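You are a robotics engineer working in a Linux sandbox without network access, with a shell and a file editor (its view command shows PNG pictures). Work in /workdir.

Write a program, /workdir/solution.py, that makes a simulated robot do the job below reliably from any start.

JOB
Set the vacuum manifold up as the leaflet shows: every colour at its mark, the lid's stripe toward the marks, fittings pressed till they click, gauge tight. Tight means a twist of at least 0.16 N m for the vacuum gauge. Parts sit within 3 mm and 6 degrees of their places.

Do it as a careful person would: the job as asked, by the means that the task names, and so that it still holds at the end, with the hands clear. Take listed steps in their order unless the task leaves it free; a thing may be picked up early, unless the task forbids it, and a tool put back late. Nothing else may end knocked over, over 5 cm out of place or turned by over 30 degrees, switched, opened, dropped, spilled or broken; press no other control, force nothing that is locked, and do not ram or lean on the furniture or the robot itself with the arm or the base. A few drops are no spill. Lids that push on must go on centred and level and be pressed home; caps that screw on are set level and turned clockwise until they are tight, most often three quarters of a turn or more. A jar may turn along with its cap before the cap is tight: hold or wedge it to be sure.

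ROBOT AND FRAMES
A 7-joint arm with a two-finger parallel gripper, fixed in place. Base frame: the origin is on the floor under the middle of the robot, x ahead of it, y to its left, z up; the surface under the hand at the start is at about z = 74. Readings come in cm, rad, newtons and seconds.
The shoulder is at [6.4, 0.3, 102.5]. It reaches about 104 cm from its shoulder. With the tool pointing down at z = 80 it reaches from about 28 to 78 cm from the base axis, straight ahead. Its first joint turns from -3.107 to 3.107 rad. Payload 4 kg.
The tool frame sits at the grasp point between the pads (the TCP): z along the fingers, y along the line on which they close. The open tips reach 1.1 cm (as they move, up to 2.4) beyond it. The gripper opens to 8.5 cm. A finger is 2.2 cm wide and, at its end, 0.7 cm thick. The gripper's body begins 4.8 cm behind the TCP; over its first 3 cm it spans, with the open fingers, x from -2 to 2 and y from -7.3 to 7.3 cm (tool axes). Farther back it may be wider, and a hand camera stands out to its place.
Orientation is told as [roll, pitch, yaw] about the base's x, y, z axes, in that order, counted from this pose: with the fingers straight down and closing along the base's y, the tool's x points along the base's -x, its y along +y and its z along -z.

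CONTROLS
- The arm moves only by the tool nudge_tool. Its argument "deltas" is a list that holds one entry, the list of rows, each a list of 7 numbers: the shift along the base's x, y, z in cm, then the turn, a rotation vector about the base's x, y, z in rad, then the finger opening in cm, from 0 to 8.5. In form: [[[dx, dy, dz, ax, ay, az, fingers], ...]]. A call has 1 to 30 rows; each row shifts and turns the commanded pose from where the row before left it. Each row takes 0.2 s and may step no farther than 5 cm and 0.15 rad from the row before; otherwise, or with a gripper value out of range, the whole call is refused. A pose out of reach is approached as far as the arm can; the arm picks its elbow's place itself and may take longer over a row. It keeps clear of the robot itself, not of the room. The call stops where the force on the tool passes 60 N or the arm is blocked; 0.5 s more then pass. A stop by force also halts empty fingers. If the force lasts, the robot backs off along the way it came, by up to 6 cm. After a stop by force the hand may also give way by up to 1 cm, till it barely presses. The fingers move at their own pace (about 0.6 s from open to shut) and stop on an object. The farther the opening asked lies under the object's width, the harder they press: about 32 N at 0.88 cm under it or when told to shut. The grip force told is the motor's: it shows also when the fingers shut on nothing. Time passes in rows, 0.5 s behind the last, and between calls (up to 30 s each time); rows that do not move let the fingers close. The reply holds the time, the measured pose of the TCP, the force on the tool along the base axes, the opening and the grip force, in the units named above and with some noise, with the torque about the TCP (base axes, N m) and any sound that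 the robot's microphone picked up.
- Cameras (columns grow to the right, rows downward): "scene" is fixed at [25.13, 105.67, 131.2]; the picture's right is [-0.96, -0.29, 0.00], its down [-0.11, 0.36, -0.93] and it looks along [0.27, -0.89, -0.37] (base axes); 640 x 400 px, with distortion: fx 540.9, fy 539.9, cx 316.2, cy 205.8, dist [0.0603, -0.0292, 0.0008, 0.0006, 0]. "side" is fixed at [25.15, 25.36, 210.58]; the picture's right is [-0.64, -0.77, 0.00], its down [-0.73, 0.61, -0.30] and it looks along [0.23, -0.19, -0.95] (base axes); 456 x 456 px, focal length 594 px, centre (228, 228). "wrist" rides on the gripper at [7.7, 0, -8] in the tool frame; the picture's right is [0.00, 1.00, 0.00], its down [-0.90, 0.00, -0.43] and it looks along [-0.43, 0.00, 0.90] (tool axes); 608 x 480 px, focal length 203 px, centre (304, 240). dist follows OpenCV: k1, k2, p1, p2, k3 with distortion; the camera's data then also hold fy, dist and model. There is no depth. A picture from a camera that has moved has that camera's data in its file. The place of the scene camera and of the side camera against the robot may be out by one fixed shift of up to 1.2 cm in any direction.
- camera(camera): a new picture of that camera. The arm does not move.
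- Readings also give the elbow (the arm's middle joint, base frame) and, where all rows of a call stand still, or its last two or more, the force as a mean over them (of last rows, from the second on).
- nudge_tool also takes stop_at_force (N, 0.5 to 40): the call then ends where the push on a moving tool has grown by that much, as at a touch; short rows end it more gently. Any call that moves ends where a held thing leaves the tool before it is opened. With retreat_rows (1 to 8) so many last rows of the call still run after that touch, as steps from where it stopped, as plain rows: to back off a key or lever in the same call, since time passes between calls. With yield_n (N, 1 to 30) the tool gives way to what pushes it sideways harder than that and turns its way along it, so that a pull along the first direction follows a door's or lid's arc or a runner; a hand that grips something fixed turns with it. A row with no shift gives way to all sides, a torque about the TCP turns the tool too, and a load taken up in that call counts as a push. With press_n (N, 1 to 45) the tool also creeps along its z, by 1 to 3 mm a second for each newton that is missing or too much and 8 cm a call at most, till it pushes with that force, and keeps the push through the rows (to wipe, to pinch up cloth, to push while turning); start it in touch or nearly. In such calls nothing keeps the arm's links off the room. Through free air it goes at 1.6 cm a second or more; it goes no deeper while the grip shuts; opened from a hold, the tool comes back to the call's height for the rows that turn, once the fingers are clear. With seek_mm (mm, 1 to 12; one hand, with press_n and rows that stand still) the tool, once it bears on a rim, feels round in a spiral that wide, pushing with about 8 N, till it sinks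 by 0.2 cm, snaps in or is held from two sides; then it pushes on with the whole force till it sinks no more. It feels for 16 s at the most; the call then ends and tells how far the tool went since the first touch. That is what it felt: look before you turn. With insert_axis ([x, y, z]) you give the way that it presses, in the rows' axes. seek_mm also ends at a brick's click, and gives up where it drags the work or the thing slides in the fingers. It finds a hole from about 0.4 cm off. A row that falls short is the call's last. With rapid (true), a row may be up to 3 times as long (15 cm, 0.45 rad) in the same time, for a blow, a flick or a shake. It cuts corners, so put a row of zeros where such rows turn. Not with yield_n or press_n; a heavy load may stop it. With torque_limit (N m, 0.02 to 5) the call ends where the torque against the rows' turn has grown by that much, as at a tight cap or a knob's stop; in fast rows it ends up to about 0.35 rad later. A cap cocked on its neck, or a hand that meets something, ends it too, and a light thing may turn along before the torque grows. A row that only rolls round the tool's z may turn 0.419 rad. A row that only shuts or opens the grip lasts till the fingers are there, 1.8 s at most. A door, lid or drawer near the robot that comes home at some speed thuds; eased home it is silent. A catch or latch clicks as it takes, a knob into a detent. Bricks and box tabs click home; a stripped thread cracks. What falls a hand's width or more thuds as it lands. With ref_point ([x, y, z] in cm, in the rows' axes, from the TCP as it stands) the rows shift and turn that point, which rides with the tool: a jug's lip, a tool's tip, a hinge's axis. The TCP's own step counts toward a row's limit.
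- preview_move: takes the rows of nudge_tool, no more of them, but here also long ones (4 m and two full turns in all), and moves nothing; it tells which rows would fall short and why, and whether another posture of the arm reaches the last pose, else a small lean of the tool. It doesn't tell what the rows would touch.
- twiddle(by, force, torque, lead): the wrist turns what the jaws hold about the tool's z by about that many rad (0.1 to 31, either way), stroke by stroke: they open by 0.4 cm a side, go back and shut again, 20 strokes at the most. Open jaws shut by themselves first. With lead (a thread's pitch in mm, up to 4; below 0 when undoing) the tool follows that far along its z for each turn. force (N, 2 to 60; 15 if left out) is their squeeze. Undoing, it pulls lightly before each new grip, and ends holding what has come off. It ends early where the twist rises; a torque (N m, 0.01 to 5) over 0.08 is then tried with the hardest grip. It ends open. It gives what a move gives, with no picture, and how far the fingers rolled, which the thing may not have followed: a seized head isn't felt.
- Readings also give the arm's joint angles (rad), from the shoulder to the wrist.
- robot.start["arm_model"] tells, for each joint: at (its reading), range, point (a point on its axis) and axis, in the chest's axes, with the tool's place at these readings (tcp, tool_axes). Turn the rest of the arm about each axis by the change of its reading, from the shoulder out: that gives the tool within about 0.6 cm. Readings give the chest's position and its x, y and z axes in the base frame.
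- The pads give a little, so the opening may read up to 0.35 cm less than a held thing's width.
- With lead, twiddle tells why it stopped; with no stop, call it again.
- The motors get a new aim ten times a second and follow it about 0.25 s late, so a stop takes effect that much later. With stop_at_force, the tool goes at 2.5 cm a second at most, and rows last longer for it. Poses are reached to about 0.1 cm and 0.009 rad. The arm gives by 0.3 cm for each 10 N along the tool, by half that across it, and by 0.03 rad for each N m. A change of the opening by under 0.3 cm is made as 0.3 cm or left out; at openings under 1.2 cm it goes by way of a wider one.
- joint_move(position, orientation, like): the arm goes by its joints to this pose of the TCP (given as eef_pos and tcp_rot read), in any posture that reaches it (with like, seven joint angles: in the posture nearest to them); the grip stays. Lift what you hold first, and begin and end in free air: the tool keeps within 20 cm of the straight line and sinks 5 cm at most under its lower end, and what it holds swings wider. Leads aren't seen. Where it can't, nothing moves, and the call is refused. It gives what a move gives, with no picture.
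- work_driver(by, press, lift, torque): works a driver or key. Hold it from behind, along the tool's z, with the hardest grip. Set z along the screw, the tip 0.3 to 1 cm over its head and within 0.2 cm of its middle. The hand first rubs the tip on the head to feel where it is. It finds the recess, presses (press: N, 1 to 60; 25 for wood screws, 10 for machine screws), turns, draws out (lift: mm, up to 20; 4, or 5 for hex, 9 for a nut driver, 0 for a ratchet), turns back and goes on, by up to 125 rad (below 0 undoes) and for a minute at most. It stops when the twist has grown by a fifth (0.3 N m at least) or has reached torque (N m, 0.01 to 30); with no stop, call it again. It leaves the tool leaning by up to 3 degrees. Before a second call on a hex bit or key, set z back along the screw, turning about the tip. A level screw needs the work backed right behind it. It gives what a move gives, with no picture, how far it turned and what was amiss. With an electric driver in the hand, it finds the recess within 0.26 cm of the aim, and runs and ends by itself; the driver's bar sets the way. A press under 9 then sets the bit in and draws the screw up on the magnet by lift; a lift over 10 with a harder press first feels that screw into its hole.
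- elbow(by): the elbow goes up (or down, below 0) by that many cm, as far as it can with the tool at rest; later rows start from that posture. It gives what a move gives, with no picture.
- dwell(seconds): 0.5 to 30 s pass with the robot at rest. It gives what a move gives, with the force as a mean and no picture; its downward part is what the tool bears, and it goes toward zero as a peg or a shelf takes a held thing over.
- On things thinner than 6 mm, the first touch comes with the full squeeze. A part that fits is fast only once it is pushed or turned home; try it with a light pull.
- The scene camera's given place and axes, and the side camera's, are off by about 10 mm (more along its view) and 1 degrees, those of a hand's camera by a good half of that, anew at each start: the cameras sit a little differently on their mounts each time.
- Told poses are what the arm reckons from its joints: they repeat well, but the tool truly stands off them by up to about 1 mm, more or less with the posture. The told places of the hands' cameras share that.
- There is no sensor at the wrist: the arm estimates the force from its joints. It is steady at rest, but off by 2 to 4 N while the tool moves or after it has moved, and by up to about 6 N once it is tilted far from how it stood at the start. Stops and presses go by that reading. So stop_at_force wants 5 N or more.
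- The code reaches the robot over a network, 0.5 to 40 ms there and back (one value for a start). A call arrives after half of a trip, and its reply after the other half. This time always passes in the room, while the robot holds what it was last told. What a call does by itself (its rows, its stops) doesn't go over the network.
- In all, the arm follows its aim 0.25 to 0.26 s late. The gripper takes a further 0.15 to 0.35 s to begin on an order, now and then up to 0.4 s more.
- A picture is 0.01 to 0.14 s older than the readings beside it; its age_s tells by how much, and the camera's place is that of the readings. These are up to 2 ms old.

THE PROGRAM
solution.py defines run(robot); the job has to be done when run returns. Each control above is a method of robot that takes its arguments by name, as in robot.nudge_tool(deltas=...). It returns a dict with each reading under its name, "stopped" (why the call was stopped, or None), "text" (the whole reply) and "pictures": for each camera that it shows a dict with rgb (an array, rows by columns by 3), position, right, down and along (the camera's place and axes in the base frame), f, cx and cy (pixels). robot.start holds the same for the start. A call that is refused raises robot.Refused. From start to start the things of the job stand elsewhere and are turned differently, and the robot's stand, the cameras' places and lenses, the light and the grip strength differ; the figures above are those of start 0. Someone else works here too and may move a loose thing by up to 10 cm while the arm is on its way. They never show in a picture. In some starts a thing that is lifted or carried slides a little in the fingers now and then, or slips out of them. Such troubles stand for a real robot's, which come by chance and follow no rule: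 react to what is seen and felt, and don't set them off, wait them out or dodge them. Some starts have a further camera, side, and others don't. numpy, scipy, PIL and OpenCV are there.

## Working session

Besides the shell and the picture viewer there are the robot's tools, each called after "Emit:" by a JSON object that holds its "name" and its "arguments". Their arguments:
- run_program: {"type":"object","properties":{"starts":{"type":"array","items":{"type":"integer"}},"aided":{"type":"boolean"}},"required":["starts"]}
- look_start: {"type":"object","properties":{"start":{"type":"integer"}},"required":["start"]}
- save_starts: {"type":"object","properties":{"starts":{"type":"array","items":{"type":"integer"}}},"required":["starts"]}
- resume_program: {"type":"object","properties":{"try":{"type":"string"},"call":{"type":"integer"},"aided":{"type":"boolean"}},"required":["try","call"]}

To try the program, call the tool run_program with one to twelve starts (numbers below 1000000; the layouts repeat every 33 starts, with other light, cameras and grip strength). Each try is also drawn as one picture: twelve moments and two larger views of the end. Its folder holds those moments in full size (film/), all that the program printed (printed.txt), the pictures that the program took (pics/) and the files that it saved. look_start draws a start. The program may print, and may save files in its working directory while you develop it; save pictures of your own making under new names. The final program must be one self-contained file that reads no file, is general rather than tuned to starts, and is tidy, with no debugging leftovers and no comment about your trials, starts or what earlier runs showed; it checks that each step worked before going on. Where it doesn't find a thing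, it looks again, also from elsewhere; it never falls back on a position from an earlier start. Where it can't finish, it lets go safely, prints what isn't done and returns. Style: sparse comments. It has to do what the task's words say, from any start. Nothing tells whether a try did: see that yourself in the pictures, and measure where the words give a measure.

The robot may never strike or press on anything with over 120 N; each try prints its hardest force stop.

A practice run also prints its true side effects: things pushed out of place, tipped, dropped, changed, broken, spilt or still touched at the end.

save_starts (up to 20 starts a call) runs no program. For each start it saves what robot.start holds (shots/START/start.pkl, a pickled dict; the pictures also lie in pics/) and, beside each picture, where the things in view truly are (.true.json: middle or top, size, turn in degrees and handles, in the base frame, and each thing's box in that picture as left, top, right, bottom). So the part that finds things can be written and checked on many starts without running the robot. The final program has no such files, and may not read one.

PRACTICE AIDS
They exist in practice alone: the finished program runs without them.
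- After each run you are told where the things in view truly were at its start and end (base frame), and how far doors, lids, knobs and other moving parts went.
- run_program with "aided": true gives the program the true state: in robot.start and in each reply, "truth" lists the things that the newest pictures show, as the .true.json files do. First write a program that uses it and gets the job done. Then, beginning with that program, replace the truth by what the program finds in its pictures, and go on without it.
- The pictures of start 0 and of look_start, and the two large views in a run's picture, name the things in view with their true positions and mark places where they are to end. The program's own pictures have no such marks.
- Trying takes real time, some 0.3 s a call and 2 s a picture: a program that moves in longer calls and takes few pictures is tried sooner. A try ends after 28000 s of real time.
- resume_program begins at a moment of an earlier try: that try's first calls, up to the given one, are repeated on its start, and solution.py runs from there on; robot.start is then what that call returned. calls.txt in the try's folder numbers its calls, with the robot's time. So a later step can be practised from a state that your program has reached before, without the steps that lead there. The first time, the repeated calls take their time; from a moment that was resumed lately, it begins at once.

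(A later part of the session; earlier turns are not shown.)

```bash
cd /workdir; cat src/f_find.py
```

```text
# ---------------------------------------------------------------- finding things

def blobs(view, kind, least=6):
    """Picture centres and areas of the patches of one kind of surface."""
    mask = ((view.share(kind) > 127) & (view.free > 0)).astype(np.uint8)
    _, _, stats, centres = cv2.connectedComponentsWithStats(mask)
    keep = np.nonzero(stats[1:, 4] >= least)[0] + 1
    return centres[keep], stats[keep, 4]


def find_tank(views):
    guesses = []
    for view in views:
        spots = {c: view.on_plane(blobs(view, c)[0], TABLE + MARK_Z) for c in COLOURS}
        x = dict(zip(ORDER, PLACES))
        for a, b in combinations(COLOURS, 2):
            for p in spots[a]:
                for q in spots[b][np.abs(np.linalg.norm(spots[b] - p, axis=1) / (x[b] - x[a]) - 1) < 0.12]:
                    pose = flat((p + q) / 2, heading(q - p)) * Pose((-(x[a] + x[b]) / 2, -MARK_Y, -MARK_Z))
                    miss = [np.linalg.norm(spots[c] - pose((x[c], MARK_Y, MARK_Z)), axis=1).min(initial=1.0) for c in COLOURS]
                    guesses.append((sum(miss), pose, view))
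    fits = [fit_flat(MARKS, pose, [view], reaches=(5, 3, 2)) for _, pose, view in sorted(guesses, key=lambda g: g[0])[:6]]
    best = max(fits, key=lambda f: f.score * min(f.count, 100), default=None)
    return best.pose if best and best.score > 0.35 else None


def calibrate(lens, tank, views):
    """Refines the camera's place on the tool, and the tank's pose, from views of the marks."""
    for _ in range(3):
        seen = []
        for view in views:
            own = fit_flat(MARKS, tank, [view], rise=0.5, spin=0.05, reaches=(12, 8, 5, 3, 2))
            points, uv, normal, owner = outline(MARKS, own.pose, view)
            if own.score > 0.4 and len(uv) > 40:
                offset, strength = find_edges(MARKS, view, uv, normal, owner, 2.5)
                k = strength > 0.5
                seen.append((view, points[k], (uv + normal * offset[:, None])[k], normal[k], np.c_[PLACES[owner[k]], np.full((k.sum(), 2), (MARK_Y, MARK_Z))]))

        def solve(x):
            return MOUNT * Pose(x[:3], turn(x[3:6])), tank.moved(np.r_[x[6:9], 0, 0, x[9]])

        def misses(x):
            mount, pose = solve(x)
            out = [x[:3] / 0.6, x[3:6] / 0.01, x[10:] / 0.05, [(pose.p[2] - TABLE) / 0.02]]
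            for view, points, uv, normal, middle in seen:
                points = middle + (points - middle) * (1 + x[10], 1 + x[11], 1)
                out.append(((view.project(pose(points), view.tool * mount)[0] - uv) * normal).sum(1))
            return np.concatenate(out)

        result = least_squares(misses, np.zeros(12), loss="soft_l1", f_scale=0.5)
        lens.mount, tank = solve(result.x)
        for view in views:
            view.draw_gripper()
    log('calibrated', len(seen), 'mad %.2f' % np.median(np.abs(result.fun)), tank.p, lens.mount.p)  #DBG
    return tank


def consensus(views, kind, points, blur=0.0, least=1, blockers=()):
    """How well the views that see each point agree on a kind of surface there; nan where too few see it."""
    total, count = np.zeros(points.shape[:-1]), np.zeros(points.shape[:-1])
    for view in views:
        image = view.share(kind)
        if blur:
            image = cv2.GaussianBlur(image, (0, 0), blur * view.f / max(view.eye.p[2] - TABLE - 2, 8))
        seen = view.sees(points, blockers)
        total += look_up(image, view.project(points)[0]) * seen / 255
        count += seen
    return np.where(count >= least, total / np.maximum(count, 1), np.nan)


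class Ground:
    """The table top as the views show it: how far it extends, and where it is bare."""

    def __init__(self, views):
        cells = lattice(np.arange(20.0, 112), np.arange(-90.0, 85), [TABLE])[:, :, 0]
        bare = (np.nan_to_num(consensus(views, "table", cells)) > 0.55).astype(np.uint8)
        _, labels, stats, _ = cv2.connectedComponentsWithStats(cv2.morphologyEx(bare, cv2.MORPH_OPEN, np.ones((3, 3), np.uint8)))
        self.bare = cells[(labels > 0) & (stats[labels, 4] > 0.1 * stats[1:, 4].max())]
        self.edges = ConvexHull(self.bare[:, :2]).equations

    def margin(self, points):
        return -(points[..., :2] @ self.edges[:, :2].T + self.edges[:, 2]).max(-1)


def sweep(thing, views, area, ground, blockers=()):
    """The best few places for a large flat thing within an area (x0, x1, y0, y1)."""
    cells = lattice(np.arange(area[0] - 14, area[1] + 14, 0.5), np.arange(area[2] - 14, area[3] + 14, 0.5), [TABLE])[:, :, 0]
    on_table = ground.margin(cells) > -1.5
    maps = {(kind, z): np.where(on_table, np.nan_to_num(consensus(views, kind, cells + z * Z, blockers=blockers), nan=0.25), kind == "table").astype(np.float32)
            for kind, z in {probe[:2] for probe in thing.probes}}
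    best = []
    for yaw in deg(np.arange(-thing.facing, thing.facing, 5)):
        score = 0
        for kind, z, weight, points in thing.probes:
            offsets = np.round(points @ turn(Z * yaw)[:2, :2].T * 2).astype(int)
            r = np.abs(offsets).max()
            kernel = np.zeros((2 * r + 1, 2 * r + 1), np.float32)
            np.add.at(kernel, tuple((offsets + r).T), weight / len(points))
            score = score + cv2.filter2D(maps[kind, z], -1, kernel, borderType=cv2.BORDER_CONSTANT)
        score = np.where(on_table, score, -9)
        at = np.unravel_index(score.argmax(), score.shape)
        best.append((score[at], flat(cells[at] + thing.floor * Z, yaw)))
    return [pose for _, pose in sorted(best, key=lambda b: -b[0])[:6]]


def unexplained(view, kind, solids, ground):
    """The view's patches of one kind, without the room beyond the table and without the given solids."""
    rows, columns = view.free.shape
    pixels = lattice(np.arange(1.5, rows, 4), np.arange(1.5, columns, 4))[..., ::-1]
    mask = cv2.resize(((ground.margin(view.on_plane(pixels, TABLE)) > 0) | (kind in HUES)).astype(np.uint8), (columns, rows))
    for solid in solids:
        uv, depth = view.project(solid.pose(corners(-solid.half - 0.25, solid.half + 0.25)))
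        if depth.max() > 1:
            cv2.fillConvexPoly(mask, cv2.convexHull(np.clip(uv, -3e4, 3e4).astype(np.int32)), 0)
    rest = copy(view)
    rest.free = view.free * mask
    rest.maps = {kind: view.share(kind) * rest.free}
    return rest


def seeds(views, kind, area, ground, taken, blockers, blur, count):
    """Points in space where the views agree on a patch of one kind of surface."""
    step, height = (0.6, 9.5 if kind in HUES else 6.5) if area[3] - area[2] > 45 else (0.45, 21)
    points = lattice(np.arange(area[0], area[1], step), np.arange(area[2], area[3], step), TABLE + np.arange(0.6, height, step)).reshape(-1, 3)
    points = points[(ground.margin(points) > -1.5) & (np.hypot(points[:, 0], points[:, 1]) < REACH)]
    points = points[np.nan_to_num(consensus(views, kind, points, blur, 2)) > 0.12]
    for solid in taken:
        points = points[solid.distance(points) > 0.15]
    score = np.nan_to_num(consensus(views, kind, points, blur, 2, blockers))
    if kind not in HUES:
        score -= np.nan_to_num(consensus(views, kind, points, 3 * blur, 2, blockers)) * 0.7
    score *= 1 - 1 / np.maximum(sum(view.sees(points, blockers) for view in views), 1)
    out = []
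    while len(out) < count and score.max(initial=0) > 0.08:
        out.append(points[score.argmax()])
        score[np.linalg.norm((points - out[-1]) * (1, 1, 0.5), axis=1) < 1.2 + blur] = 0
    return out


def best_views(views, point, blockers=(), count=3):
    """The nearest views that see a point."""
    views = sorted((v for v in views if v.sees(point[None], blockers)[0]), key=lambda v: np.linalg.norm(v.eye.p - point))
    return views[:count]


def in_the_way(blockers, views, point, radius):
    around = point + np.r_[corners([-radius] * 3, [radius] * 3) * 0.7, np.eye(3) * radius, -np.eye(3) * radius, [(0, 0, 0)]]
    return [box for box in blockers if any(box.hides(around, view.eye.p).any() for view in views) or box.distance(point) < radius]


def refine(thing, pose, views, blockers=(), reaches=(4, 3, 2, 1.5), **more):
    if isinstance(thing, (PartsTray, LidTray, Tank)):
        return fit_flat(thing.model, pose, views, reaches=reaches, blockers=blockers)
    result = fit_free(thing.model, pose, views, thing.pivot, spin=thing.spin, reaches=reaches, blockers=blockers, **more)
    if len(reaches) > 2 and between(result.pose.R[:, 2], Z) < 0.06:
        plumb = Pose(result.pose(thing.pivot), align(result.pose.R[:, 2], Z) @ result.pose.R) * Pose(-np.array(thing.pivot))
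        floors = [z for z in (TABLE, TABLE + TRAY_TOP) if abs(plumb.p[2] - z) < 0.35 and not thing.keys]
        if floors:
            plumb = fit_flat(thing.model, plumb + (floors[0] - plumb.p[2]) * Z, views, rise=0.02, reaches=reaches[-3:], blockers=blockers)
        else:
            plumb = fit_free(thing.model, plumb, views, thing.pivot, tilt=1e-4, spin=thing.spin, reaches=reaches[-2:], blockers=blockers)
        result = plumb if thing.keys or plumb.score > 0.9 * result.score else result
    if len(reaches) > 2 and thing.keys:
        result.edge, result.like = result.score, likeness(thing, result.pose.p[None], result.pose.R[None, :, 2], views, blockers, 0.05)[0]  #DBG
        result.score = np.sqrt(result.score * ramp(likeness(thing, result.pose.p[None], result.pose.R[None, :, 2], views, blockers, 0.05)[0], 0.6, 0.95))
    return result


def along_row(thing, result, views, blockers=()):
    """A fit of the lid or rack, or a better one a few holes farther along."""
    others = [refine(thing, result.pose * Pose((3.3 * k, 0, 0)), views, blockers, (5, 3, 2, 1.5)) for k in (-2, -1, 1, 2) if result.score < 1.4 * thing.least]
    return max([result] + others, key=merit)


def merit(result):
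    return result.score * min(1, result.count / 50) if result.pose.p[2] > TABLE - 1 else 0


def likeness(thing, origins, axes, views, blockers, doubt=1.0):
    """For many poses of a round thing, how well its colours are seen on it and are absent beside it."""
    total, weight = np.zeros(len(origins)), 1e-6
    for view in views:
        ray = view.eye.p - origins - thing.pivot[2] * axes
        side = np.cross(axes, ray)
        angle = np.round(np.arctan2(np.linalg.norm(side, axis=1), (axes * ray).sum(1)) / SIGHT_ANGLES[1]).astype(int)
        side /= np.linalg.norm(side, axis=1, keepdims=True) + 1e-9
        frames = np.stack([np.cross(side, axes), side, axes], 1)
        for kind, wanted, local, weights in thing.samples:
            points = origins[:, None] + local @ frames
            seen = view.sees(points, blockers) * weights[angle]
            share = view.match(kind, view.project(points)[0])
            unseen = doubt * (weights[angle] - seen + 0.15 * weights.max(0)).sum(1)
            total = total + (seen * np.where(wanted, share, 1 - share)).sum(1) + 0.62 * unseen
            weight = weight + seen.sum(1) + unseen
    return total / weight


def guess_at(thing, seed, key, views, blockers):
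    """Likely poses of a round thing that has its point `key` near the seed, with their likeness."""
    axes = np.array([level(yaw) * np.cos(deg(pitch)) + Z * np.sin(deg(pitch)) for pitch in thing.pitches
                     for yaw in np.arange(0, 2 * PI, PI / 12 if abs(pitch) < 90 else 7)])
    middles = np.tile(seed, (len(axes), 1))
    rng = np.random.default_rng(0)
    for spread, keep, brood in ((1.0, 16, 12), (0.7, 10, 30), (0.35, 6, 30)):
        middles, axes = np.repeat(middles, brood, 0), np.repeat(axes, brood, 0)
        shake = rng.normal(size=(2, len(axes), 3)) * spread * (np.arange(len(axes)) % brood > 0)[:, None]
        middles, axes = middles + 0.3 * shake[0], axes + 0.12 * shake[1]
        axes /= np.linalg.norm(axes, axis=1, keepdims=True)
        origins = middles - key[2] * axes
        score = likeness(thing, origins, axes, views, blockers) - (np.minimum(origins[:, 2], middles[:, 2] - thing.radius / 2) < TABLE - 0.2)
        chosen = []
        while len(chosen) < keep:
            chosen.append((score.max(), score.argmax()))
            score = np.where(axes @ axes[chosen[-1][1]] > np.cos(0.3), score - 1, score)
        middles, axes = middles[[k for _, k in chosen]], axes[[k for _, k in chosen]]
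    guesses = [(s, Pose(m - key[2] * a, align(Z, a + 1e-6 * X))) for (s, _), m, a in zip(chosen, middles, axes)]
    standing = [(s, pose) for s, pose in guesses[3:] if pose.R[2, 2] > 0.95 and s > guesses[0][0] - 0.06]
    return [(s, pose) for s, pose in guesses[:3] if s > guesses[0][0] - 0.04] + standing[:1]


def fit_at(thing, seed, key, views, blockers, poses=None):
    """The best fit of a small thing that has its point `key` near the seed."""
    views = best_views(views, seed + 0.4 * Z, blockers, 4)
    if len(views) < 2:
        return Fit(Pose(), 0, 0)
    blockers = in_the_way(blockers, views, seed, thing.length * 0.7)
    poses = poses or [pose for _, pose in guess_at(thing, seed, key, views, blockers)]
    rolls = [Pose(R=turn(Z * a)) for a in np.arange(0, 6.2, PI / 3 if thing.spin > 0.1 else 7)]
    rough = [refine(thing, pose * roll, views[:3], blockers, (5, 3), spacing=3) for pose in poses for roll in rolls]
    return max((refine(thing, f.pose, views[:3], blockers, (4, 3, 2, 1.5)) for f in sorted(rough, key=merit)[-2:]), key=merit)


def band_vote(tube, pose, views):
    """How clearly the best side views show a standing tube's colour at this pose."""
    votes = [0.0]
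    for view in views:
        ray = unit(pose.inv()(view.eye.p) - tube.pivot)
        points = pose([0.75 * level(heading(ray) + a) + z * Z for a in (-0.7, 0, 0.7) for z in (5.5, 6.2, 6.9)])
        if ray[2] < 0.97 and view.sees(points).all():
            votes.append(float(view.match(tube.colour, view.project(points)[0]).mean()))
    return np.mean(sorted(votes)[-max(2, len(votes) // 2):])


class Target:
    """Poses to set a thing at, the height to come in at, and how far short of them it may be let go."""

    def __init__(self, poses, above=4.0, spare=0.0):
        self.poses, self.above, self.spare = poses, above, spare


class Seat:
    """A place on a parent thing: the point where a thing's origin ends, and how deep it sinks to get there."""

    def __init__(self, parent, point, depth, yaws=deg(np.arange(0, 360, 15)), spare=0.0):
        self.parent, self.point, self.depth, self.yaws, self.spare = parent, point, depth, yaws, spare

    @property
    def ready(self):
        return self.parent.done or not self.parent.seat

    @property
    def pose(self):
        return flat(self.parent.pose(self.point), self.parent.pose.yaw)

    def target(self):
        return Target([self.pose * flat((0, 0, 0), yaw) for yaw in self.yaws], self.depth + 1.6, self.spare)

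    def holds(self, thing, pose):
        if not self.ready:
            return False
        off = pose(thing.pivot) - self.pose(thing.pivot)
        turned = len(self.yaws) < 3 and np.abs(wrap(pose.yaw - self.pose.yaw - np.array(self.yaws))).min() > 0.06
        return pose.R[2, 2] > 0.93 and np.hypot(*off[:2]) < 0.5 and -0.9 < off[2] < 0.45 and not turned


class Scene:
    """All the things of the job and where they were last seen."""

    def __init__(self):
        self.tank, self.leaflet, self.parts_tray, self.lid_tray = Tank("tank"), Leaflet("leaflet"), PartsTray("parts tray"), LidTray("lid tray")
        self.gauge, self.rack, self.lid, self.plug = Gauge("gauge"), Rack("rack"), Lid("lid"), Plug("plug")
        self.tubes, self.stopcocks, self.columns = ([kind(c) for c in COLOURS] for kind in (Tube, Stopcock, Column))
        self.things = [self.tank, self.leaflet, self.parts_tray, self.lid, self.rack, self.lid_tray, self.gauge, *self.tubes, *self.columns, *self.stopcocks, self.plug]
        self.ground = None
        x = dict(zip(ORDER, PLACES))
        self.gauge.seat = Seat(self.tank, GAUGE_PORT - 0.5 * Z, 0.5)
        self.rack.seat = Seat(self.tank, (0, 0, TANK_FLOOR), RIM_Z - TANK_FLOOR, (0, PI))
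        self.lid.seat = Seat(self.tank, (0, 0, RIM_Z - LIP), LIP, (0,))
        for tube in self.tubes:
            tube.seat = Seat(self.rack, (x[tube.colour], 0, 0.35), RACK_TOP - 0.35, spare=1.6)
        for fitting in self.stopcocks + [self.plug]:
            fitting.seat = Seat(self.lid, (x[fitting.colour], 0, PORT_TOP - LUER), LUER)
        for column, stopcock in zip(self.columns, self.stopcocks):
            column.seat = Seat(stopcock, (0, 0, stopcock.length - LUER), LUER)
        self.steps = [[self.gauge], [self.rack], self.tubes, [self.lid], self.stopcocks + [self.plug], self.columns]

    def solids(self, *without):
        return [solid for t in self.things if t.pose and t not in without for solid in t.solids(t.pose)]

    def blockers(self, *without):
        return [solid for t in self.things if t.pose and t not in without for solid in t.opaque(t.pose)]

    def obstacles(self, *without):
        return Obstacles(self.solids(*without))

    def place(self, thing, pose):
        """Gives a thing a new pose; what is mounted on it goes along."""
        for other in self.things:
            if other.rides_on(thing) and other is not thing:
                other.pose = pose * (thing.pose.inv() * other.pose)
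        thing.pose = pose

    def refit(self, thing, views, **more):
        blockers = in_the_way(self.blockers(thing), views, thing.centre, thing.length * 0.7) if thing.keys else self.blockers(thing)
        return refine(thing, thing.pose, views, blockers, **more)

    def credible(self, thing, result, without=(), keen=0.0):
        """Whether a fit is good, and for a small thing: whether it rests on something without sinking into it."""
        good = merit(result) > thing.least - max(keen, 0.12 * bool(thing.keys and thing.seat.holds(thing, result.pose)))
        if not good or not thing.keys:
            return good
        others = self.obstacles(thing, *without)
        axis = result.pose(np.outer(np.linspace(0, 1, 11), Z) * thing.length)
        return others.gap(axis[6:10]) > 0.3 and others.gap(axis, 4) < thing.radius + 0.8

    def search(self, things, views, area, keen=0.0):
        """Looks for things within an area (x0, x1, y0, y1). Sets the poses of those it finds, and gives the others."""
        missing = list(things)

        def take(thing, result):
            if thing in missing and self.credible(thing, result, missing, keen):
                thing.pose, thing.merit = result.pose, merit(result)
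                missing.remove(thing)

        for thing in [t for t in things if not t.keys]:
            covers = [s for t in (self.lid, self.rack) if t.pose and t not in missing and thing is self.lid_tray for s in t.opaque(t.pose)]
            poses = sweep(thing, views, area, self.ground, covers)
            fits = [refine(thing, pose, best_views(views, pose.p, count=4), covers, (8, 6, 4, 3, 2)) for pose in poses] if thing.model else [Fit(poses[0], 1, 100)]
            best = max(fits, key=merit)
            take(thing, along_row(thing, best, best_views(views, best.pose.p, count=4)) if thing in (self.lid, self.rack) else best)
        votes = [(band_vote(tube, slot, views), tube, slot) for tube in missing if tube in self.tubes for slot in self.slots(tube)]
        for vote, tube, slot in sorted(votes, key=lambda v: -v[0]):
            take(tube, Fit(slot, vote, 100))
        for kind, key_of in self.keyed(missing):
            wanted = [t for t in key_of if t in missing]
            taken, blockers = self.solids(*missing), self.blockers(*missing)
            if not wanted:
                continue
            alike = [Box(self.tank.pose, (-9.3, MARK_Y - 0.7, MARK_Z - 0.1), (9.3, MARK_Y + 0.7, MARK_Z))] + (blockers if kind not in HUES else [
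                s for t in self.things if t.pose and t not in missing and (t.colour == kind or t is self.leaflet) for s in t.solids(t.pose)])
            rest = [unexplained(view, kind, alike, self.ground) for view in views]
            spots = seeds(rest, kind, area, self.ground, taken, blockers, 0.5 * min(t.radius for t in wanted), 2 + len(wanted))
            fits = [[fit_at(t, seed, key_of[t], views, blockers) for seed in spots] +
                    [fit_at(t, pose(t.pivot), t.pivot, views, blockers, [pose]) for pose in self.expected(t)
                     if likeness(t, pose.p[None], pose.R[None, :, 2], best_views(views, pose(t.pivot), blockers), blockers, 0.05)[0] > 0.63] for t in wanted]
            print("FITS", kind, [[(np.round(f.pose(t.pivot)).astype(int).tolist(), "%.2f %.2f %.2f" % (f.edge, f.like, merit(f))) for f in row if merit(f) > 0.3] for t, row in zip(wanted, fits)]) if "VERBOSE" in globals() else 0  #DBG
            choices = [[(t, f) for f in row if self.credible(t, f, missing, keen)] + [None] for t, row in zip(wanted, fits)]
            sets = [[c for c in choice if c] for choice in product(*choices)]
            apart = [s for s in sets if all(np.linalg.norm(f.pose(key_of[t]) - g.pose(key_of[u])) > 1.2 for (t, f), (u, g) in combinations(s, 2))]
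            for thing, result in max(apart, key=lambda s: sum(merit(f) - 0.25 + 0.08 * t.stays(f.pose) for t, f in s)):
                take(thing, result)
        return missing

    def slots(self, thing):
        """The poses in which a small thing can stand in the holes of its tray."""
        tray = self.lid_tray if thing in (self.plug, self.gauge) else self.parts_tray
        return [tray.pose * Pose(point) for point in thing.slots if tray.pose]

    def expected(self, thing):
        return self.slots(thing) + [pose for pose in (thing.pose, thing.seat.ready and thing.seat.pose) if pose]

    def keyed(self, things):
        """The small things in groups that share a kind of surface to look for."""
        groups = {}
        for thing in things:
            for kind, key in thing.keys:
                groups.setdefault((kind, thing is self.gauge), {})[thing] = key
        return [(kind, group) for (kind, _), group in groups.items()]
```

```bash
cd /workdir; cat src/e_arm.py; cat dev/z_dbg.py dev/z_run.py dev/sub.py
```

```text
# ---------------------------------------------------------------- the arm

SHOULDER = np.array([6.0, 0.0, 102.49])
UPPER, FORE, HAND = 42.08, 31.44, 30.95
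Q_HIGH = np.array([3.054, 2.199, 3.054, 2.53, 3.054, 2.042, 3.054])
Q_LOW = np.array([-3.054, -2.199, -3.054, 0.035, -3.054, -2.042, -3.054])
OPEN, REACH = 8.5, 88.0


def axis_turns(angles, i, j):
    M = np.tile(np.eye(3), (len(angles), 1, 1))
    M[:, i, i], M[:, j, j], M[:, j, i], M[:, i, j] = np.cos(angles), np.cos(angles), np.sin(angles), -np.sin(angles)
    return M


def wrist(pose):
    return pose.p - HAND * pose.R[:, 2] - SHOULDER


def postures(pose, swivel=np.linspace(-0.9, 0.9, 19)):
    """Joint angles that reach a tool pose, for each elbow swivel and both wrist branches."""
    d = np.linalg.norm(wrist(pose))
    if not 25 < d < UPPER + FORE - 0.6:
        return np.zeros((0, 7)), np.zeros(0)
    u = wrist(pose) / d
    along = (UPPER ** 2 - FORE ** 2 + d * d) / (2 * d)
    up = unit(Z - u[2] * u)
    elbow = along * u + np.sqrt(UPPER ** 2 - along ** 2) * (np.outer(np.cos(swivel), up) + np.outer(np.sin(swivel), np.cross(u, up)))
    q1, q2 = np.arctan2(elbow[:, 1], elbow[:, 0]), np.arccos(elbow[:, 2] / UPPER)
    A = axis_turns(q1, 0, 1) @ axis_turns(q2, 2, 0)
    fore = np.einsum("nji,nj->ni", A, (d * u - elbow) / FORE)
    q3, q4 = np.arctan2(-fore[:, 1], fore[:, 0]), np.arccos(np.clip(fore[:, 2], -1, 1))
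    M = (A @ axis_turns(-q3, 0, 1) @ axis_turns(q4, 2, 0)).transpose(0, 2, 1) @ (pose.R * [-1, -1, 1])
    q5, q6, q7 = -np.arctan2(M[:, 1, 2], M[:, 0, 2]), np.arccos(np.clip(M[:, 2, 2], -1, 1)), -np.arctan2(M[:, 2, 1], -M[:, 2, 0])
    return np.r_[np.c_[q1, q2, q3, q4, q5, q6, q7], np.c_[q1, q2, q3, q4, wrap(q5 + PI), -q6, wrap(q7 + PI)]], np.r_[swivel, swivel]


def room(q):
    return np.minimum(q - Q_LOW, Q_HIGH - q).min(-1)


def forward(q):
    """The tool's pose and the Jacobian at these joint angles."""
    R, p, axes, points = np.eye(3), SHOULDER, [], []
    for axis, length, angle in zip((Z, Y, -Z, Y, -Z, Y, -Z), (0, 0, UPPER, 0, FORE, 0, HAND), q):
        axes.append(R @ axis), points.append(p)
        R = R @ turn(axis * angle)
        p = p + length * R[:, 2]
    return Pose(p, R * [-1, -1, 1]), np.r_[np.cross(axes, p - np.array(points)).T / 30, np.transpose(axes)]


def sample(poses, step=2.5, swing=0.13):
    out = []
    for a, b in zip(poses, poses[1:]):
        twist = a.twist_to(b)
        n = int(max(np.linalg.norm(twist[:3]) / step, np.linalg.norm(twist[3:]) / swing)) + 1
        out += [a.moved(twist * (k + 1) / n) for k in range(n)]
    return out


def track(q, poses):
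    """The joint angles that the arm ends with after following the poses, or None if it cannot follow them."""
    least = min(0.06, room(q) - 0.02)
    for goal in sample([forward(q)[0], *poses]) + [poses[-1]]:
        pose, J = forward(q)
        step = J.T @ np.linalg.solve(J @ J.T + 1e-6 * np.eye(6), pose.twist_to(goal) / (30, 30, 30, 1, 1, 1))
        q = q + step
        if room(q) < least or q[3] < 0.2 or np.abs(step).max() > 0.45:
            return None
    return q


def aimed(spin=0.0, lean=0.0, toward=0.0):
    """Fingers down with the camera toward the heading `spin`, then leant so that they point toward the heading `toward`."""
    return turn(level(toward - PI / 2) * lean) @ turn(Z * (spin + PI)) @ DOWN


class Arm:
    """The robot's moves. `pose` is the measured pose of the tool and `aim` the commanded one."""

    def __init__(self, robot):
        self.robot, self.grip, self.clicked = robot, OPEN, False
        self.read(robot.start)

    def read(self, reply, aim=None):
        self.reply, self.stopped = reply, reply["stopped"]
        self.pose = Pose(reply["eef_pos"], Rotation.from_euler("xyz", reply["tcp_rot"]).as_matrix() @ DOWN)
        self.q, self.opening, self.force = np.array(reply["joint angles"]), reply["opening"], np.array(reply["force"])
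        for sound in re.findall("snap|click|pop", str(reply.get("heard"))):
            self.clicked = sound != "pop"
        log("  HEARD", reply["heard"]) if "heard" in reply else 0  #DBG
        self.aim = self.pose if aim is None or self.stopped else aim
        return not self.stopped

    def send(self, poses, **options):
        for i in range(0, len(poses), 30):
            part = poses[i:i + 30]
            rows = [[*map(float, a.twist_to(b)), self.grip] for a, b in zip([self.aim] + part, part)]
            if not self.read(self.robot.nudge_tool(deltas=[rows], **options), None if "press_n" in options else part[-1]):
                return False
        return True

    def move(self, *poses, step=4.0, swing=0.14, grip=None, **options):
        if grip is not None:
            self.grip = float(np.clip(grip, 0, OPEN))
        rows = []
        for before, a, b in zip((self.aim, self.aim) + poses, (self.aim,) + poses, poses):
            corner = (a.p - before.p) @ (b.p - a.p) < 0.9 * np.linalg.norm(a.p - before.p) * np.linalg.norm(b.p - a.p)
            rows += rows[-1:] * int(corner) + sample([a, b], step, swing)
        return self.send(rows, **options)

    def stay(self, rows=1, grip=None, **options):
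        if grip is not None:
            self.grip = float(np.clip(grip, 0, OPEN))
        return self.send([self.aim] * rows, **options)

    def exact(self, goal):
        """The pose to command so that the measured one becomes the goal."""
        return goal.moved(self.pose.twist_to(self.aim))

    def jump(self, pose, q):
        angles = Rotation.from_matrix(pose.R @ DOWN).as_euler("xyz")
        try:
            return self.read(self.robot.joint_move(position=pose.p.tolist(), orientation=angles.tolist(), like=q.tolist()), pose)
        except self.robot.Refused:
            return False


def reachable(pose):
    q = postures(pose, np.array([-0.5, 0, 0.5]))[0]
    return len(q) > 0 and room(q).max() > 0.12


def drawn_in(pose):
    """The pose, shifted toward the base as far as it takes to be well in reach."""
    x, y, z = wrist(pose)
    return pose + np.array([x, y, 0]) * min(0, np.sqrt(max(71.5 ** 2 - z * z, 0)) / np.hypot(x, y) - 1)


def routes(start, goal, gap):
    """Ways from one pose to another along which gap(pose) stays safe, the shortest first."""
    tight = [(end.p, gap(end) - 0.1) for end in (start, goal)]

    def safe(pose):
        return gap(pose) > min([1.2] + [least + 0.25 * max(0, np.linalg.norm((pose.p - p)[:2]) - 1) for p, least in tight])

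    w = rotvec(goal.R @ start.R.T)
    turns = [[start.R, goal.R]]
    if np.linalg.norm(w) > 0.5:
        spin = 2 * np.arctan2(w[2] * np.tan(np.linalg.norm(w) / 2), np.linalg.norm(w))
        lean = rotvec(turn(-Z * spin) @ goal.R @ start.R.T)
        for whole in (spin, spin - 2 * PI * np.sign(spin)):
            turns.append([turn(Z * whole * t) @ turn(lean * t) @ start.R for t in np.linspace(0, 1, 7)])
        upright = [align(end.R[:, 2], -Z) @ end.R for end in (start, goal)]
        spin = rotvec(upright[1] @ upright[0].T)[2]
        for whole in (spin, spin - 2 * PI * np.sign(spin)):
            turns.append([start.R] + [turn(Z * whole * t) @ upright[0] for t in np.linspace(0, 1, 4)] + [goal.R])
    for rotations in turns:
        ways = []
        for rise in (None, 0, 3, 6, 10, 15):
            ends = [start.p, goal.p] if rise is None else [np.r_[e.p[:2], max(start.p[2], goal.p[2]) + rise] for e in (start, goal)]
            way = [Pose(ends[0] + (ends[1] - ends[0]) * k / (len(rotations) - 1), R) for k, R in enumerate(rotations)]
            ways.append([drawn_in(pose) for pose in way if min(np.abs(end.twist_to(pose)).max() for end in (start, goal)) > 1e-6] + [goal])
        yield (way for way in ways if all(map(safe, sample([start, *way], 2.0))))


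def plans(q, start, goal, gap, then=()):
    """Clear ways that the arm can follow, each with the joint angles at its end and after the poses `then`."""
    ends = []
    for ways in routes(start, goal, gap):
        for way in islice(ways, 1):
            end = track(q, way)
            if end is not None and then:
                end = track(end, list(then))
            if end is not None and all(np.abs(end - other).max() > 0.5 for other in ends):
                ends.append(end)
                yield way, end


import pickle, time, os, traceback
np.set_printoptions(precision=2, suppress=True, linewidth=250)
_T0 = time.time(); _S = dict(calls=0, clock=0, views=[])
def log(*a):
    with open("log.txt", "a") as f: print("%4d %5.0f" % (_S["calls"], _S["clock"]), *[np.array(x).round(2) if isinstance(x, tuple) else x for x in a], file=f)
class Spy:
    def __init__(s, robot): s.r = robot; s.start = robot.start; s.Refused = robot.Refused
    def __getattr__(s, name):
        def call(**kw):
            _S["calls"] += 1; r = getattr(s.r, name)(**kw); _S["clock"] = r.get("clock", _S["clock"])
            with open("replies.txt", "a") as f: print(_S["calls"], name, {k: v for k, v in kw.items() if k != "deltas"}, len(kw.get("deltas", [[]])[0]), r["text"].replace("\n", " | "), file=f)
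            return r
        return call
def state(job):
    P = lambda p: None if p is None else (p.p, p.R)
    g = job.scene.ground
    return dict(calls=_S["calls"], mount=P(job.lens.mount), table=job.lens.table, things={t.name: (P(t.pose), t.merit, t.done) for t in job.scene.things},
                held=job.held and job.held.name, hold=P(job.hold), opening=job.arm.opening, q=job.arm.q, aim=P(job.arm.aim), rounds=job.rounds,
                offset=np.median(job.lens.offsets, 0), fast=[t.name for t in job.scene.things if t.fast])
def restore(job, d, ground=None):
    P = lambda p: None if p is None else Pose(*p)
    job.lens.mount, job.lens.table, job.rounds = P(d["mount"]), d["table"], d["rounds"]
    for t in job.scene.things:
        p, t.merit, t.done = d["things"][t.name]; t.pose = P(p); t.fast = t.name in d.get('fast', ())
    if ground: job.scene.ground = Ground.__new__(Ground); job.scene.ground.__dict__ = ground
    job.arm.aim = P(d["aim"]); job.arm.grip = min(d["opening"], 8.5)
_look = Hand.look
def look(self):
    v = _look(self); _S["views"].append(state(self)); pickle.dump(_S["views"], open("views.pkl", "wb")); log("  look", len(_S["views"]) - 1); return v
Hand.look = look
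def mark(job, name):
    if not job.lens.offsets: return
    pickle.dump((state(job), job.scene.ground.__dict__), open("state_%d.pkl" % _S["calls"], "wb")); log("MARK", name, "real %.0f" % (time.time() - _T0))
def begin(robot, resume=None):
    job = Job(Spy(robot))
    if resume:
        d, g = pickle.load(open(resume, "rb")); restore(job, d, g); _S["calls"] = d["calls"]
    return job

KNOWN={'clock','eef_pos','tcp_rot','force','torque','opening','gripper_force','joint angles','elbow',"joints allow a turn about the tool's z of",'chest position','chest axes','text','pictures','mean force'}
def run(robot):
    job = begin(robot, RESUME)
    try:
        if not RESUME:
            job.survey(); mark(job, "survey")
            log("missing", [t.name for t in job.scene.things if not t.pose])
        for k, things in enumerate(job.scene.steps):
            if str(k + 1) in str(UPTO) and not job.work(things):
                for t in things:
                    if not t.done: mark(job, t.name + " False"); print("failed", t.name)
    except Exception:
        log(traceback.format_exc()); print(traceback.format_exc()[-150:])
def sub(f,a,b,n=1):
    f='/workdir/'+f; s=open(f).read(); assert s.count(a)>=1,(f,a); open(f,'w').write(s.replace(a,b) if n==0 else s.replace(a,b,n))
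def between_(f,a,b,new):
    f='/workdir/'+f; s=open(f).read(); i=s.index(a); j=s.index(b,i) if b else len(s); open(f,'w').write(s[:i]+new+s[j:])
A,B,C,D,E,F,G,H=['src/'+n+'.py' for n in 'a_head b_const c_vision d_models e_arm f_find g_job h_steps'.split()]
```

```bash
cd /workdir; cat src/c_vision.py
```

```text
# ---------------------------------------------------------------- pictures and model fitting

TABLE_RGB = np.array([0.62, 0.68, 0.66], np.float32)
HUES = {"red": (5, 13), "orange": (24, 11), "brass": (40, 16), "yellow": (51, 15), "green": (128, 24), "blue": (217, 17), "purple": (282, 30)}
MOUNT = Pose((7.7, 0, -8), Rotation.from_matrix([[0, -0.9029, -0.4299], [1, 0, 0], [0, -0.4299, 0.9029]]).as_matrix())


def ramp(x, lo, hi):
    return np.clip((x - lo) / (hi - lo), 0, 1)


class Lens:
    """What is learnt about the wrist camera: where it sits on the tool, how its told place differs from the arm's, and the table's colour."""

    def __init__(self):
        self.mount, self.table, self.gain, self.offsets = MOUNT, None, 1.0, []

    def learn_colour(self, view, raw):
        x, y = np.meshgrid(np.arange(45.0, 85), np.arange(-50.0, 60))
        uv, depth = view.project(np.c_[x.ravel(), y.ravel(), np.full(x.size, TABLE)])
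        c = look_up(raw, uv[(depth > 0) & view.open_at(uv)])
        c = c[c.mean(1) > 0.4 * np.percentile(c.mean(1), 90)]
        c = c[c[:, 2] / c[:, 0] > np.median(c[:, 2] / c[:, 0])]
        chroma = c / c[:, 1:2]
        centre = np.median(chroma, 0)
        for _ in range(5):
            centre = np.median(chroma[np.abs(chroma - centre).max(1) < 0.04], 0)
        self.table = centre.astype(np.float32)

    def balance(self, raw):
        rgb = raw * (TABLE_RGB / TABLE_RGB[1] / self.table)
        c = cv2.resize(rgb, None, fx=0.25, fy=0.25, interpolation=cv2.INTER_AREA).reshape(-1, 3)
        c = c[c[:, 1] > 0.3]
        table = np.abs(c / c[:, 1:2] - TABLE_RGB / TABLE_RGB[1]).max(1) < 0.03
        if table.sum() > 300:
            self.gain = float(TABLE_RGB[1] / np.median(c[table, 1]))
        return rgb * self.gain


def look_up(image, uv):
    grid = np.asarray(uv, np.float32).reshape(-1, 2)
    n = len(grid)
    grid = grid[None] if 0 < n < 30000 else np.concatenate([grid, np.zeros((1024 - n % 1024, 2), np.float32)]).reshape(-1, 1024, 2)
    out = cv2.remap(image, grid, None, cv2.INTER_LINEAR, borderMode=cv2.BORDER_REPLICATE)
    return out.reshape(-1, *image.shape[2:])[:n].reshape(np.shape(uv)[:-1] + image.shape[2:])


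class View:
    def __init__(self, picture, opening, lens):
        told = Pose(picture["position"], Rotation.from_matrix(np.c_[picture["right"], picture["down"], picture["along"]]).as_matrix())
        self.tool, self.lens, self.opening = told * MOUNT.inv(), lens, opening
        self.f, self.centre = picture["f"], np.array([picture["cx"], picture["cy"]]) - 0.5
        self.rgb, self.maps, self.placed = np.asarray(picture["rgb"], np.float32) / 255, {}, (None, None, None)
        self.draw_gripper()
        if lens.table is None:
            lens.learn_colour(self, self.rgb)
        self.rgb = cv2.GaussianBlur(lens.balance(self.rgb), (0, 0), 0.6)

    @property
    def eye(self):
        if self.placed[:2] != (self.tool, self.lens.mount):
            self.placed = self.tool, self.lens.mount, self.tool * self.lens.mount
        return self.placed[2]

    def project(self, points, eye=None):
        eye = eye or self.eye
        q = (np.asarray(points, float) - eye.p) @ eye.R
        return q[..., :2] / np.maximum(q[..., 2:], 0.2) * self.f + self.centre, q[..., 2]

    def rays(self, uv):
        uv = np.asarray(uv, float)
        return np.concatenate([(uv - self.centre) / self.f, np.ones(uv.shape[:-1] + (1,))], -1) @ self.eye.R.T

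    def on_plane(self, uv, z):
        ray, o = self.rays(uv), self.eye.p
        return o + ray * (z - o[2]) / np.minimum(ray[..., 2:], -0.02)

    def draw_gripper(self):
        mask = np.ones(self.rgb.shape[:2], np.uint8)
        for solid in finger_solids(self.opening):
            uv = self.project(self.tool(solid))[0]
            cv2.fillConvexPoly(mask, cv2.convexHull(np.clip(uv, -3000, 3000).astype(np.int32)), 0)
        mask = cv2.erode(mask, np.ones((5, 5), np.uint8))
        mask[:3], mask[-3:], mask[:, :3], mask[:, -3:] = 0, 0, 0, 0
        self.free = mask

    def open_at(self, uv):
        return look_up(self.free, uv) > 0

    def sees(self, points, blockers=()):
        uv, depth = self.project(points)
        ok = (depth > 1) & self.open_at(uv)
        for box in blockers:
            ok &= ~box.hides(points, self.eye.p)
        return ok

    def match(self, kind, uv):
        return look_up(self.share(kind), uv) * np.float32(1 / 255)

    def share(self, kind):
        """How well each pixel matches a kind of surface, from 0 to 255."""
        if kind not in self.maps:
            h, s, v = cv2.split(cv2.cvtColor(self.rgb, cv2.COLOR_RGB2HSV))
            if kind in HUES:
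                hue, width = HUES[kind]
                off = np.abs((h - hue + 180) % 360 - 180)
                floor = {"yellow": 0.33, "orange": 0.33, "brass": 0.42, "purple": 0.12}.get(kind, 0.24)
                m = ramp(off, width + 5, width - 3) * ramp(s, floor, floor + 0.2) * ramp(v, 0.08, 0.16)
            elif kind == "pale":
                warm = ramp((self.rgb[..., 0] - self.rgb[..., 2]) / (v + 0.05), -0.01, 0.05)
                m = np.maximum(warm * ramp(v, 0.46, 0.6), ramp(v, 0.73, 0.79)) * ramp(s, 0.42, 0.3)
            elif kind == "table":
                off = self.rgb / (self.rgb[..., 1:2] + 0.01) - TABLE_RGB / TABLE_RGB[1]
                m = ramp(np.abs(off).max(2), 0.11, 0.06) * ramp(off[..., 0] - off[..., 2], 0.13, 0.08) * ramp(v, 0.3, 0.4) * ramp(v, 0.86, 0.8)
            elif kind == "grey":
                m = ramp(v, 0.24, 0.3) * ramp(v, 0.6, 0.53) * ramp(s, 0.18, 0.12) * (1 - self.share("table") / 255)
            elif kind == "dark":
                m = ramp(v, 0.34, 0.22) * ramp(s * v, 0.14, 0.08)
            else:
                m = np.ones_like(v)
            self.maps[kind] = (m * 255).astype(np.uint8)
        return self.maps[kind]


class Shape:
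    """A convex piece of a model: a solid, or a patch on one that shows from the side its normal points to."""

    def __init__(self, points, kind, normal=None, on=None, weight=1.0):
        self.points, self.kind, self.normal, self.on, self.weight = np.array(points, float), kind, normal, on, weight
        self.centre = self.points.mean(0)


def drum(kind, z0, z1, r0, r1=None, x=0.0, **more):
    return Shape(np.r_[ring(r0, z0, x), ring(r1 or r0, z1, x)], kind, **more)


def outline(model, pose, view, spacing=2.0, blockers=()):
    """Points on the visible edges of a model, with their picture normals and the shape each belongs to."""
    eye = view.eye
    local = pose.inv()(eye.p)
    drawn = []
    for k, shape in enumerate(model):
        if shape.normal is not None and unit(local - shape.centre) @ shape.normal < 0.12:
            continue
        uv, depth = view.project(pose(shape.points), eye)
        if depth.min() < 1:
            continue
        order = cv2.convexHull(uv.astype(np.float32), returnPoints=False).ravel()
        if len(order) < 3:
            continue
        a = uv[order]
        side = np.roll(a, -1, 0) - a
        length = np.linalg.norm(side, axis=1) + 1e-9
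        normal = np.c_[side[:, 1], -side[:, 0]] / length[:, None]
        base = shape if shape.on is None else model[shape.on]
        far = np.linalg.norm(base.centre - local) - (shape.on is not None) * 1e-3 * (k + 1)
        drawn.append((far, k, order, a, normal, length, depth[order]))
    out = []
    for far, k, order, a, normal, length, depth in drawn:
        shape = model[k]
        if shape.weight == 0:
            continue
        ends = np.cumsum(length)
        n = int(np.clip(ends[-1] / spacing, 8, 140))
        s = (np.arange(n) + 0.5) * ends[-1] / n
        i = np.searchsorted(ends, s)
        j = (i + 1) % len(a)
        t = 1 - (ends[i] - s) / length[i]
        uv = a[i] + (a[j] - a[i]) * t[:, None]
        t = (t * depth[i] / (t * depth[i] + (1 - t) * depth[j]))[:, None]
        points = shape.points[order[i]] * (1 - t) + shape.points[order[j]] * t
        keep = np.ones(n, bool)
        for far2, k2, _, a2, normal2, _, _ in drawn:
            if k2 != k and (far2 < far or model[k2].kind == shape.kind):
                if model[k2].on == k or shape.on == k2:
                    continue
                reach = ((uv + 0.5 * normal[i]) @ normal2.T - (a2 * normal2).sum(1)).max(1)
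                keep &= reach > (1.0 if far2 < far else 0.0)
        out.append((points[keep], uv[keep], normal[i][keep], np.full(keep.sum(), k)))
    if not out:
        return np.zeros((0, 3)), np.zeros((0, 2)), np.zeros((0, 2)), np.zeros(0, int)
    out = [np.concatenate(column) for column in zip(*out)]
    keep = view.sees(pose(out[0]), blockers)
    return tuple(column[keep] for column in out)


def find_edges(model, view, uv, normal, owner, reach):
    """For each outline point, the offset along its normal to the best edge, and that edge's strength."""
    steps = np.arange(-reach - 2, reach + 2.01, 0.5)
    line = uv[:, None] + steps[None, :, None] * normal[:, None]
    rgb = look_up(view.rgb, line)
    slope = rgb[:, 2:] - rgb[:, :-2]
    size = np.linalg.norm(slope, axis=2) / (0.25 + (rgb[:, 2:] + rgb[:, :-2]).mean(2) / 2)
    size = size[:, 3:-3]
    rise = (rgb[:, 8:] - rgb[:, :-8]).mean(2)
    match = np.ones_like(size)
    kinds = np.array([shape.kind for shape in model])[owner]
    for kind in set(kinds):
        rows = kinds == kind
        if kind in ("darker", "lighter"):
            match[rows] = rise[rows] * (1 if kind == "darker" else -1) > 0
        elif kind != "any":
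            share = view.match(kind, line[rows])
            inner, outer = share[:, :-8], share[:, 8:]
            match[rows] = inner * (1 - outer * (1.0 if kind in HUES else 0.6))
            if kind == "dark":
                match[rows] *= rise[rows] > 0
            elif kind == "pale":
                match[rows] = 0.35 + 0.65 * match[rows]
    steps = steps[4:-4]
    peak = np.zeros(size.shape, bool)
    peak[:, 1:-1] = (size[:, 1:-1] >= size[:, :-2]) & (size[:, 1:-1] > size[:, 2:])
    strength = np.tanh(size / 0.12) * match * peak
    best = np.argmax((strength + 0.1 * size * (strength > 0.2)) * np.exp(-0.5 * (steps / reach) ** 2), 1).clip(1, len(steps) - 2)
    rows = np.arange(len(uv))
    a, b, c = size[rows, best - 1], size[rows, best], size[rows, best + 1]
    return steps[best] + 0.5 * np.clip(0.5 * (a - c) / np.minimum(a - 2 * b + c, -1e-6), -1, 1), strength[rows, best]


class Fit:
    """A model's pose, the share of its outline that lies on picture edges, and how much outline was seen."""

    def __init__(self, pose, score, count, x=np.zeros(7)):
        self.pose, self.score, self.count, self.x = pose, score, count, x


def fit(model, place, sigma, views, reaches=(4, 3, 2, 1.5), blockers=(), start=None, spacing=2.0):
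    """Fits the parameters x of place(x) -> Pose, each held near 0 by its sigma, to the edges in the views."""
    sigma = np.array(sigma, float)
    x = np.zeros(len(sigma)) if start is None else np.array(start, float)
    weights = np.array([shape.weight for shape in model])
    for reach in reaches:
        pose = place(x)
        shifted = [place(x + d * 1e-4) for d in np.eye(len(x))]
        J, offset, strength, weight = [], [], [], []
        for view in views:
            points, uv, normal, owner = outline(model, pose, view, spacing, blockers)
            if not len(uv):
                continue
            o, s = find_edges(model, view, uv, normal, owner, reach)
            eye = view.eye
            base = view.project(pose(points), eye)[0]
            J.append(np.stack([((view.project(q(points), eye)[0] - base) * normal).sum(1) * 1e4 for q in shifted], 1))
            offset.append(o), strength.append(s), weight.append(weights[owner])
        if not J:
            return Fit(pose, 0.0, 0)
        J, offset, strength, weight = (np.concatenate(c) for c in (J, offset, strength, weight))
        step = np.zeros(len(x))
        for scale in (reach, reach / 2, reach / 3):
            w = weight * strength / (1 + ((offset - J @ step) / scale) ** 2) ** 2 * 0.5
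            H = J.T @ (J * w[:, None]) + np.diag(sigma ** -2)
            step = np.linalg.solve(H, J.T @ (w * offset) - x / sigma ** 2)
        x = x + step
    near = np.exp(-0.5 * ((offset - J @ step) / 0.8) ** 2)
    return Fit(place(x), float((weight * strength * near).sum() / weight.sum()), len(offset), x)


def fit_flat(model, pose, views, shift=1.0, rise=0.01, spin=0.1, **more):
    return fit(model, pose.moved, [shift, shift, rise, 1e-4, 1e-4, spin], views, **more)


def fit_free(model, pose, views, pivot, shift=0.6, tilt=0.3, spin=0.3, **more):
    """Fits all six freedoms, in the model's own axes and about its point `pivot`."""
    before, after = pose * Pose(pivot), Pose(-np.asarray(pivot, float))
    return fit(model, lambda x: before * Pose(x[:3], turn(x[3:])) * after, [shift] * 3 + [tilt, tilt, spin], views, **more)
```

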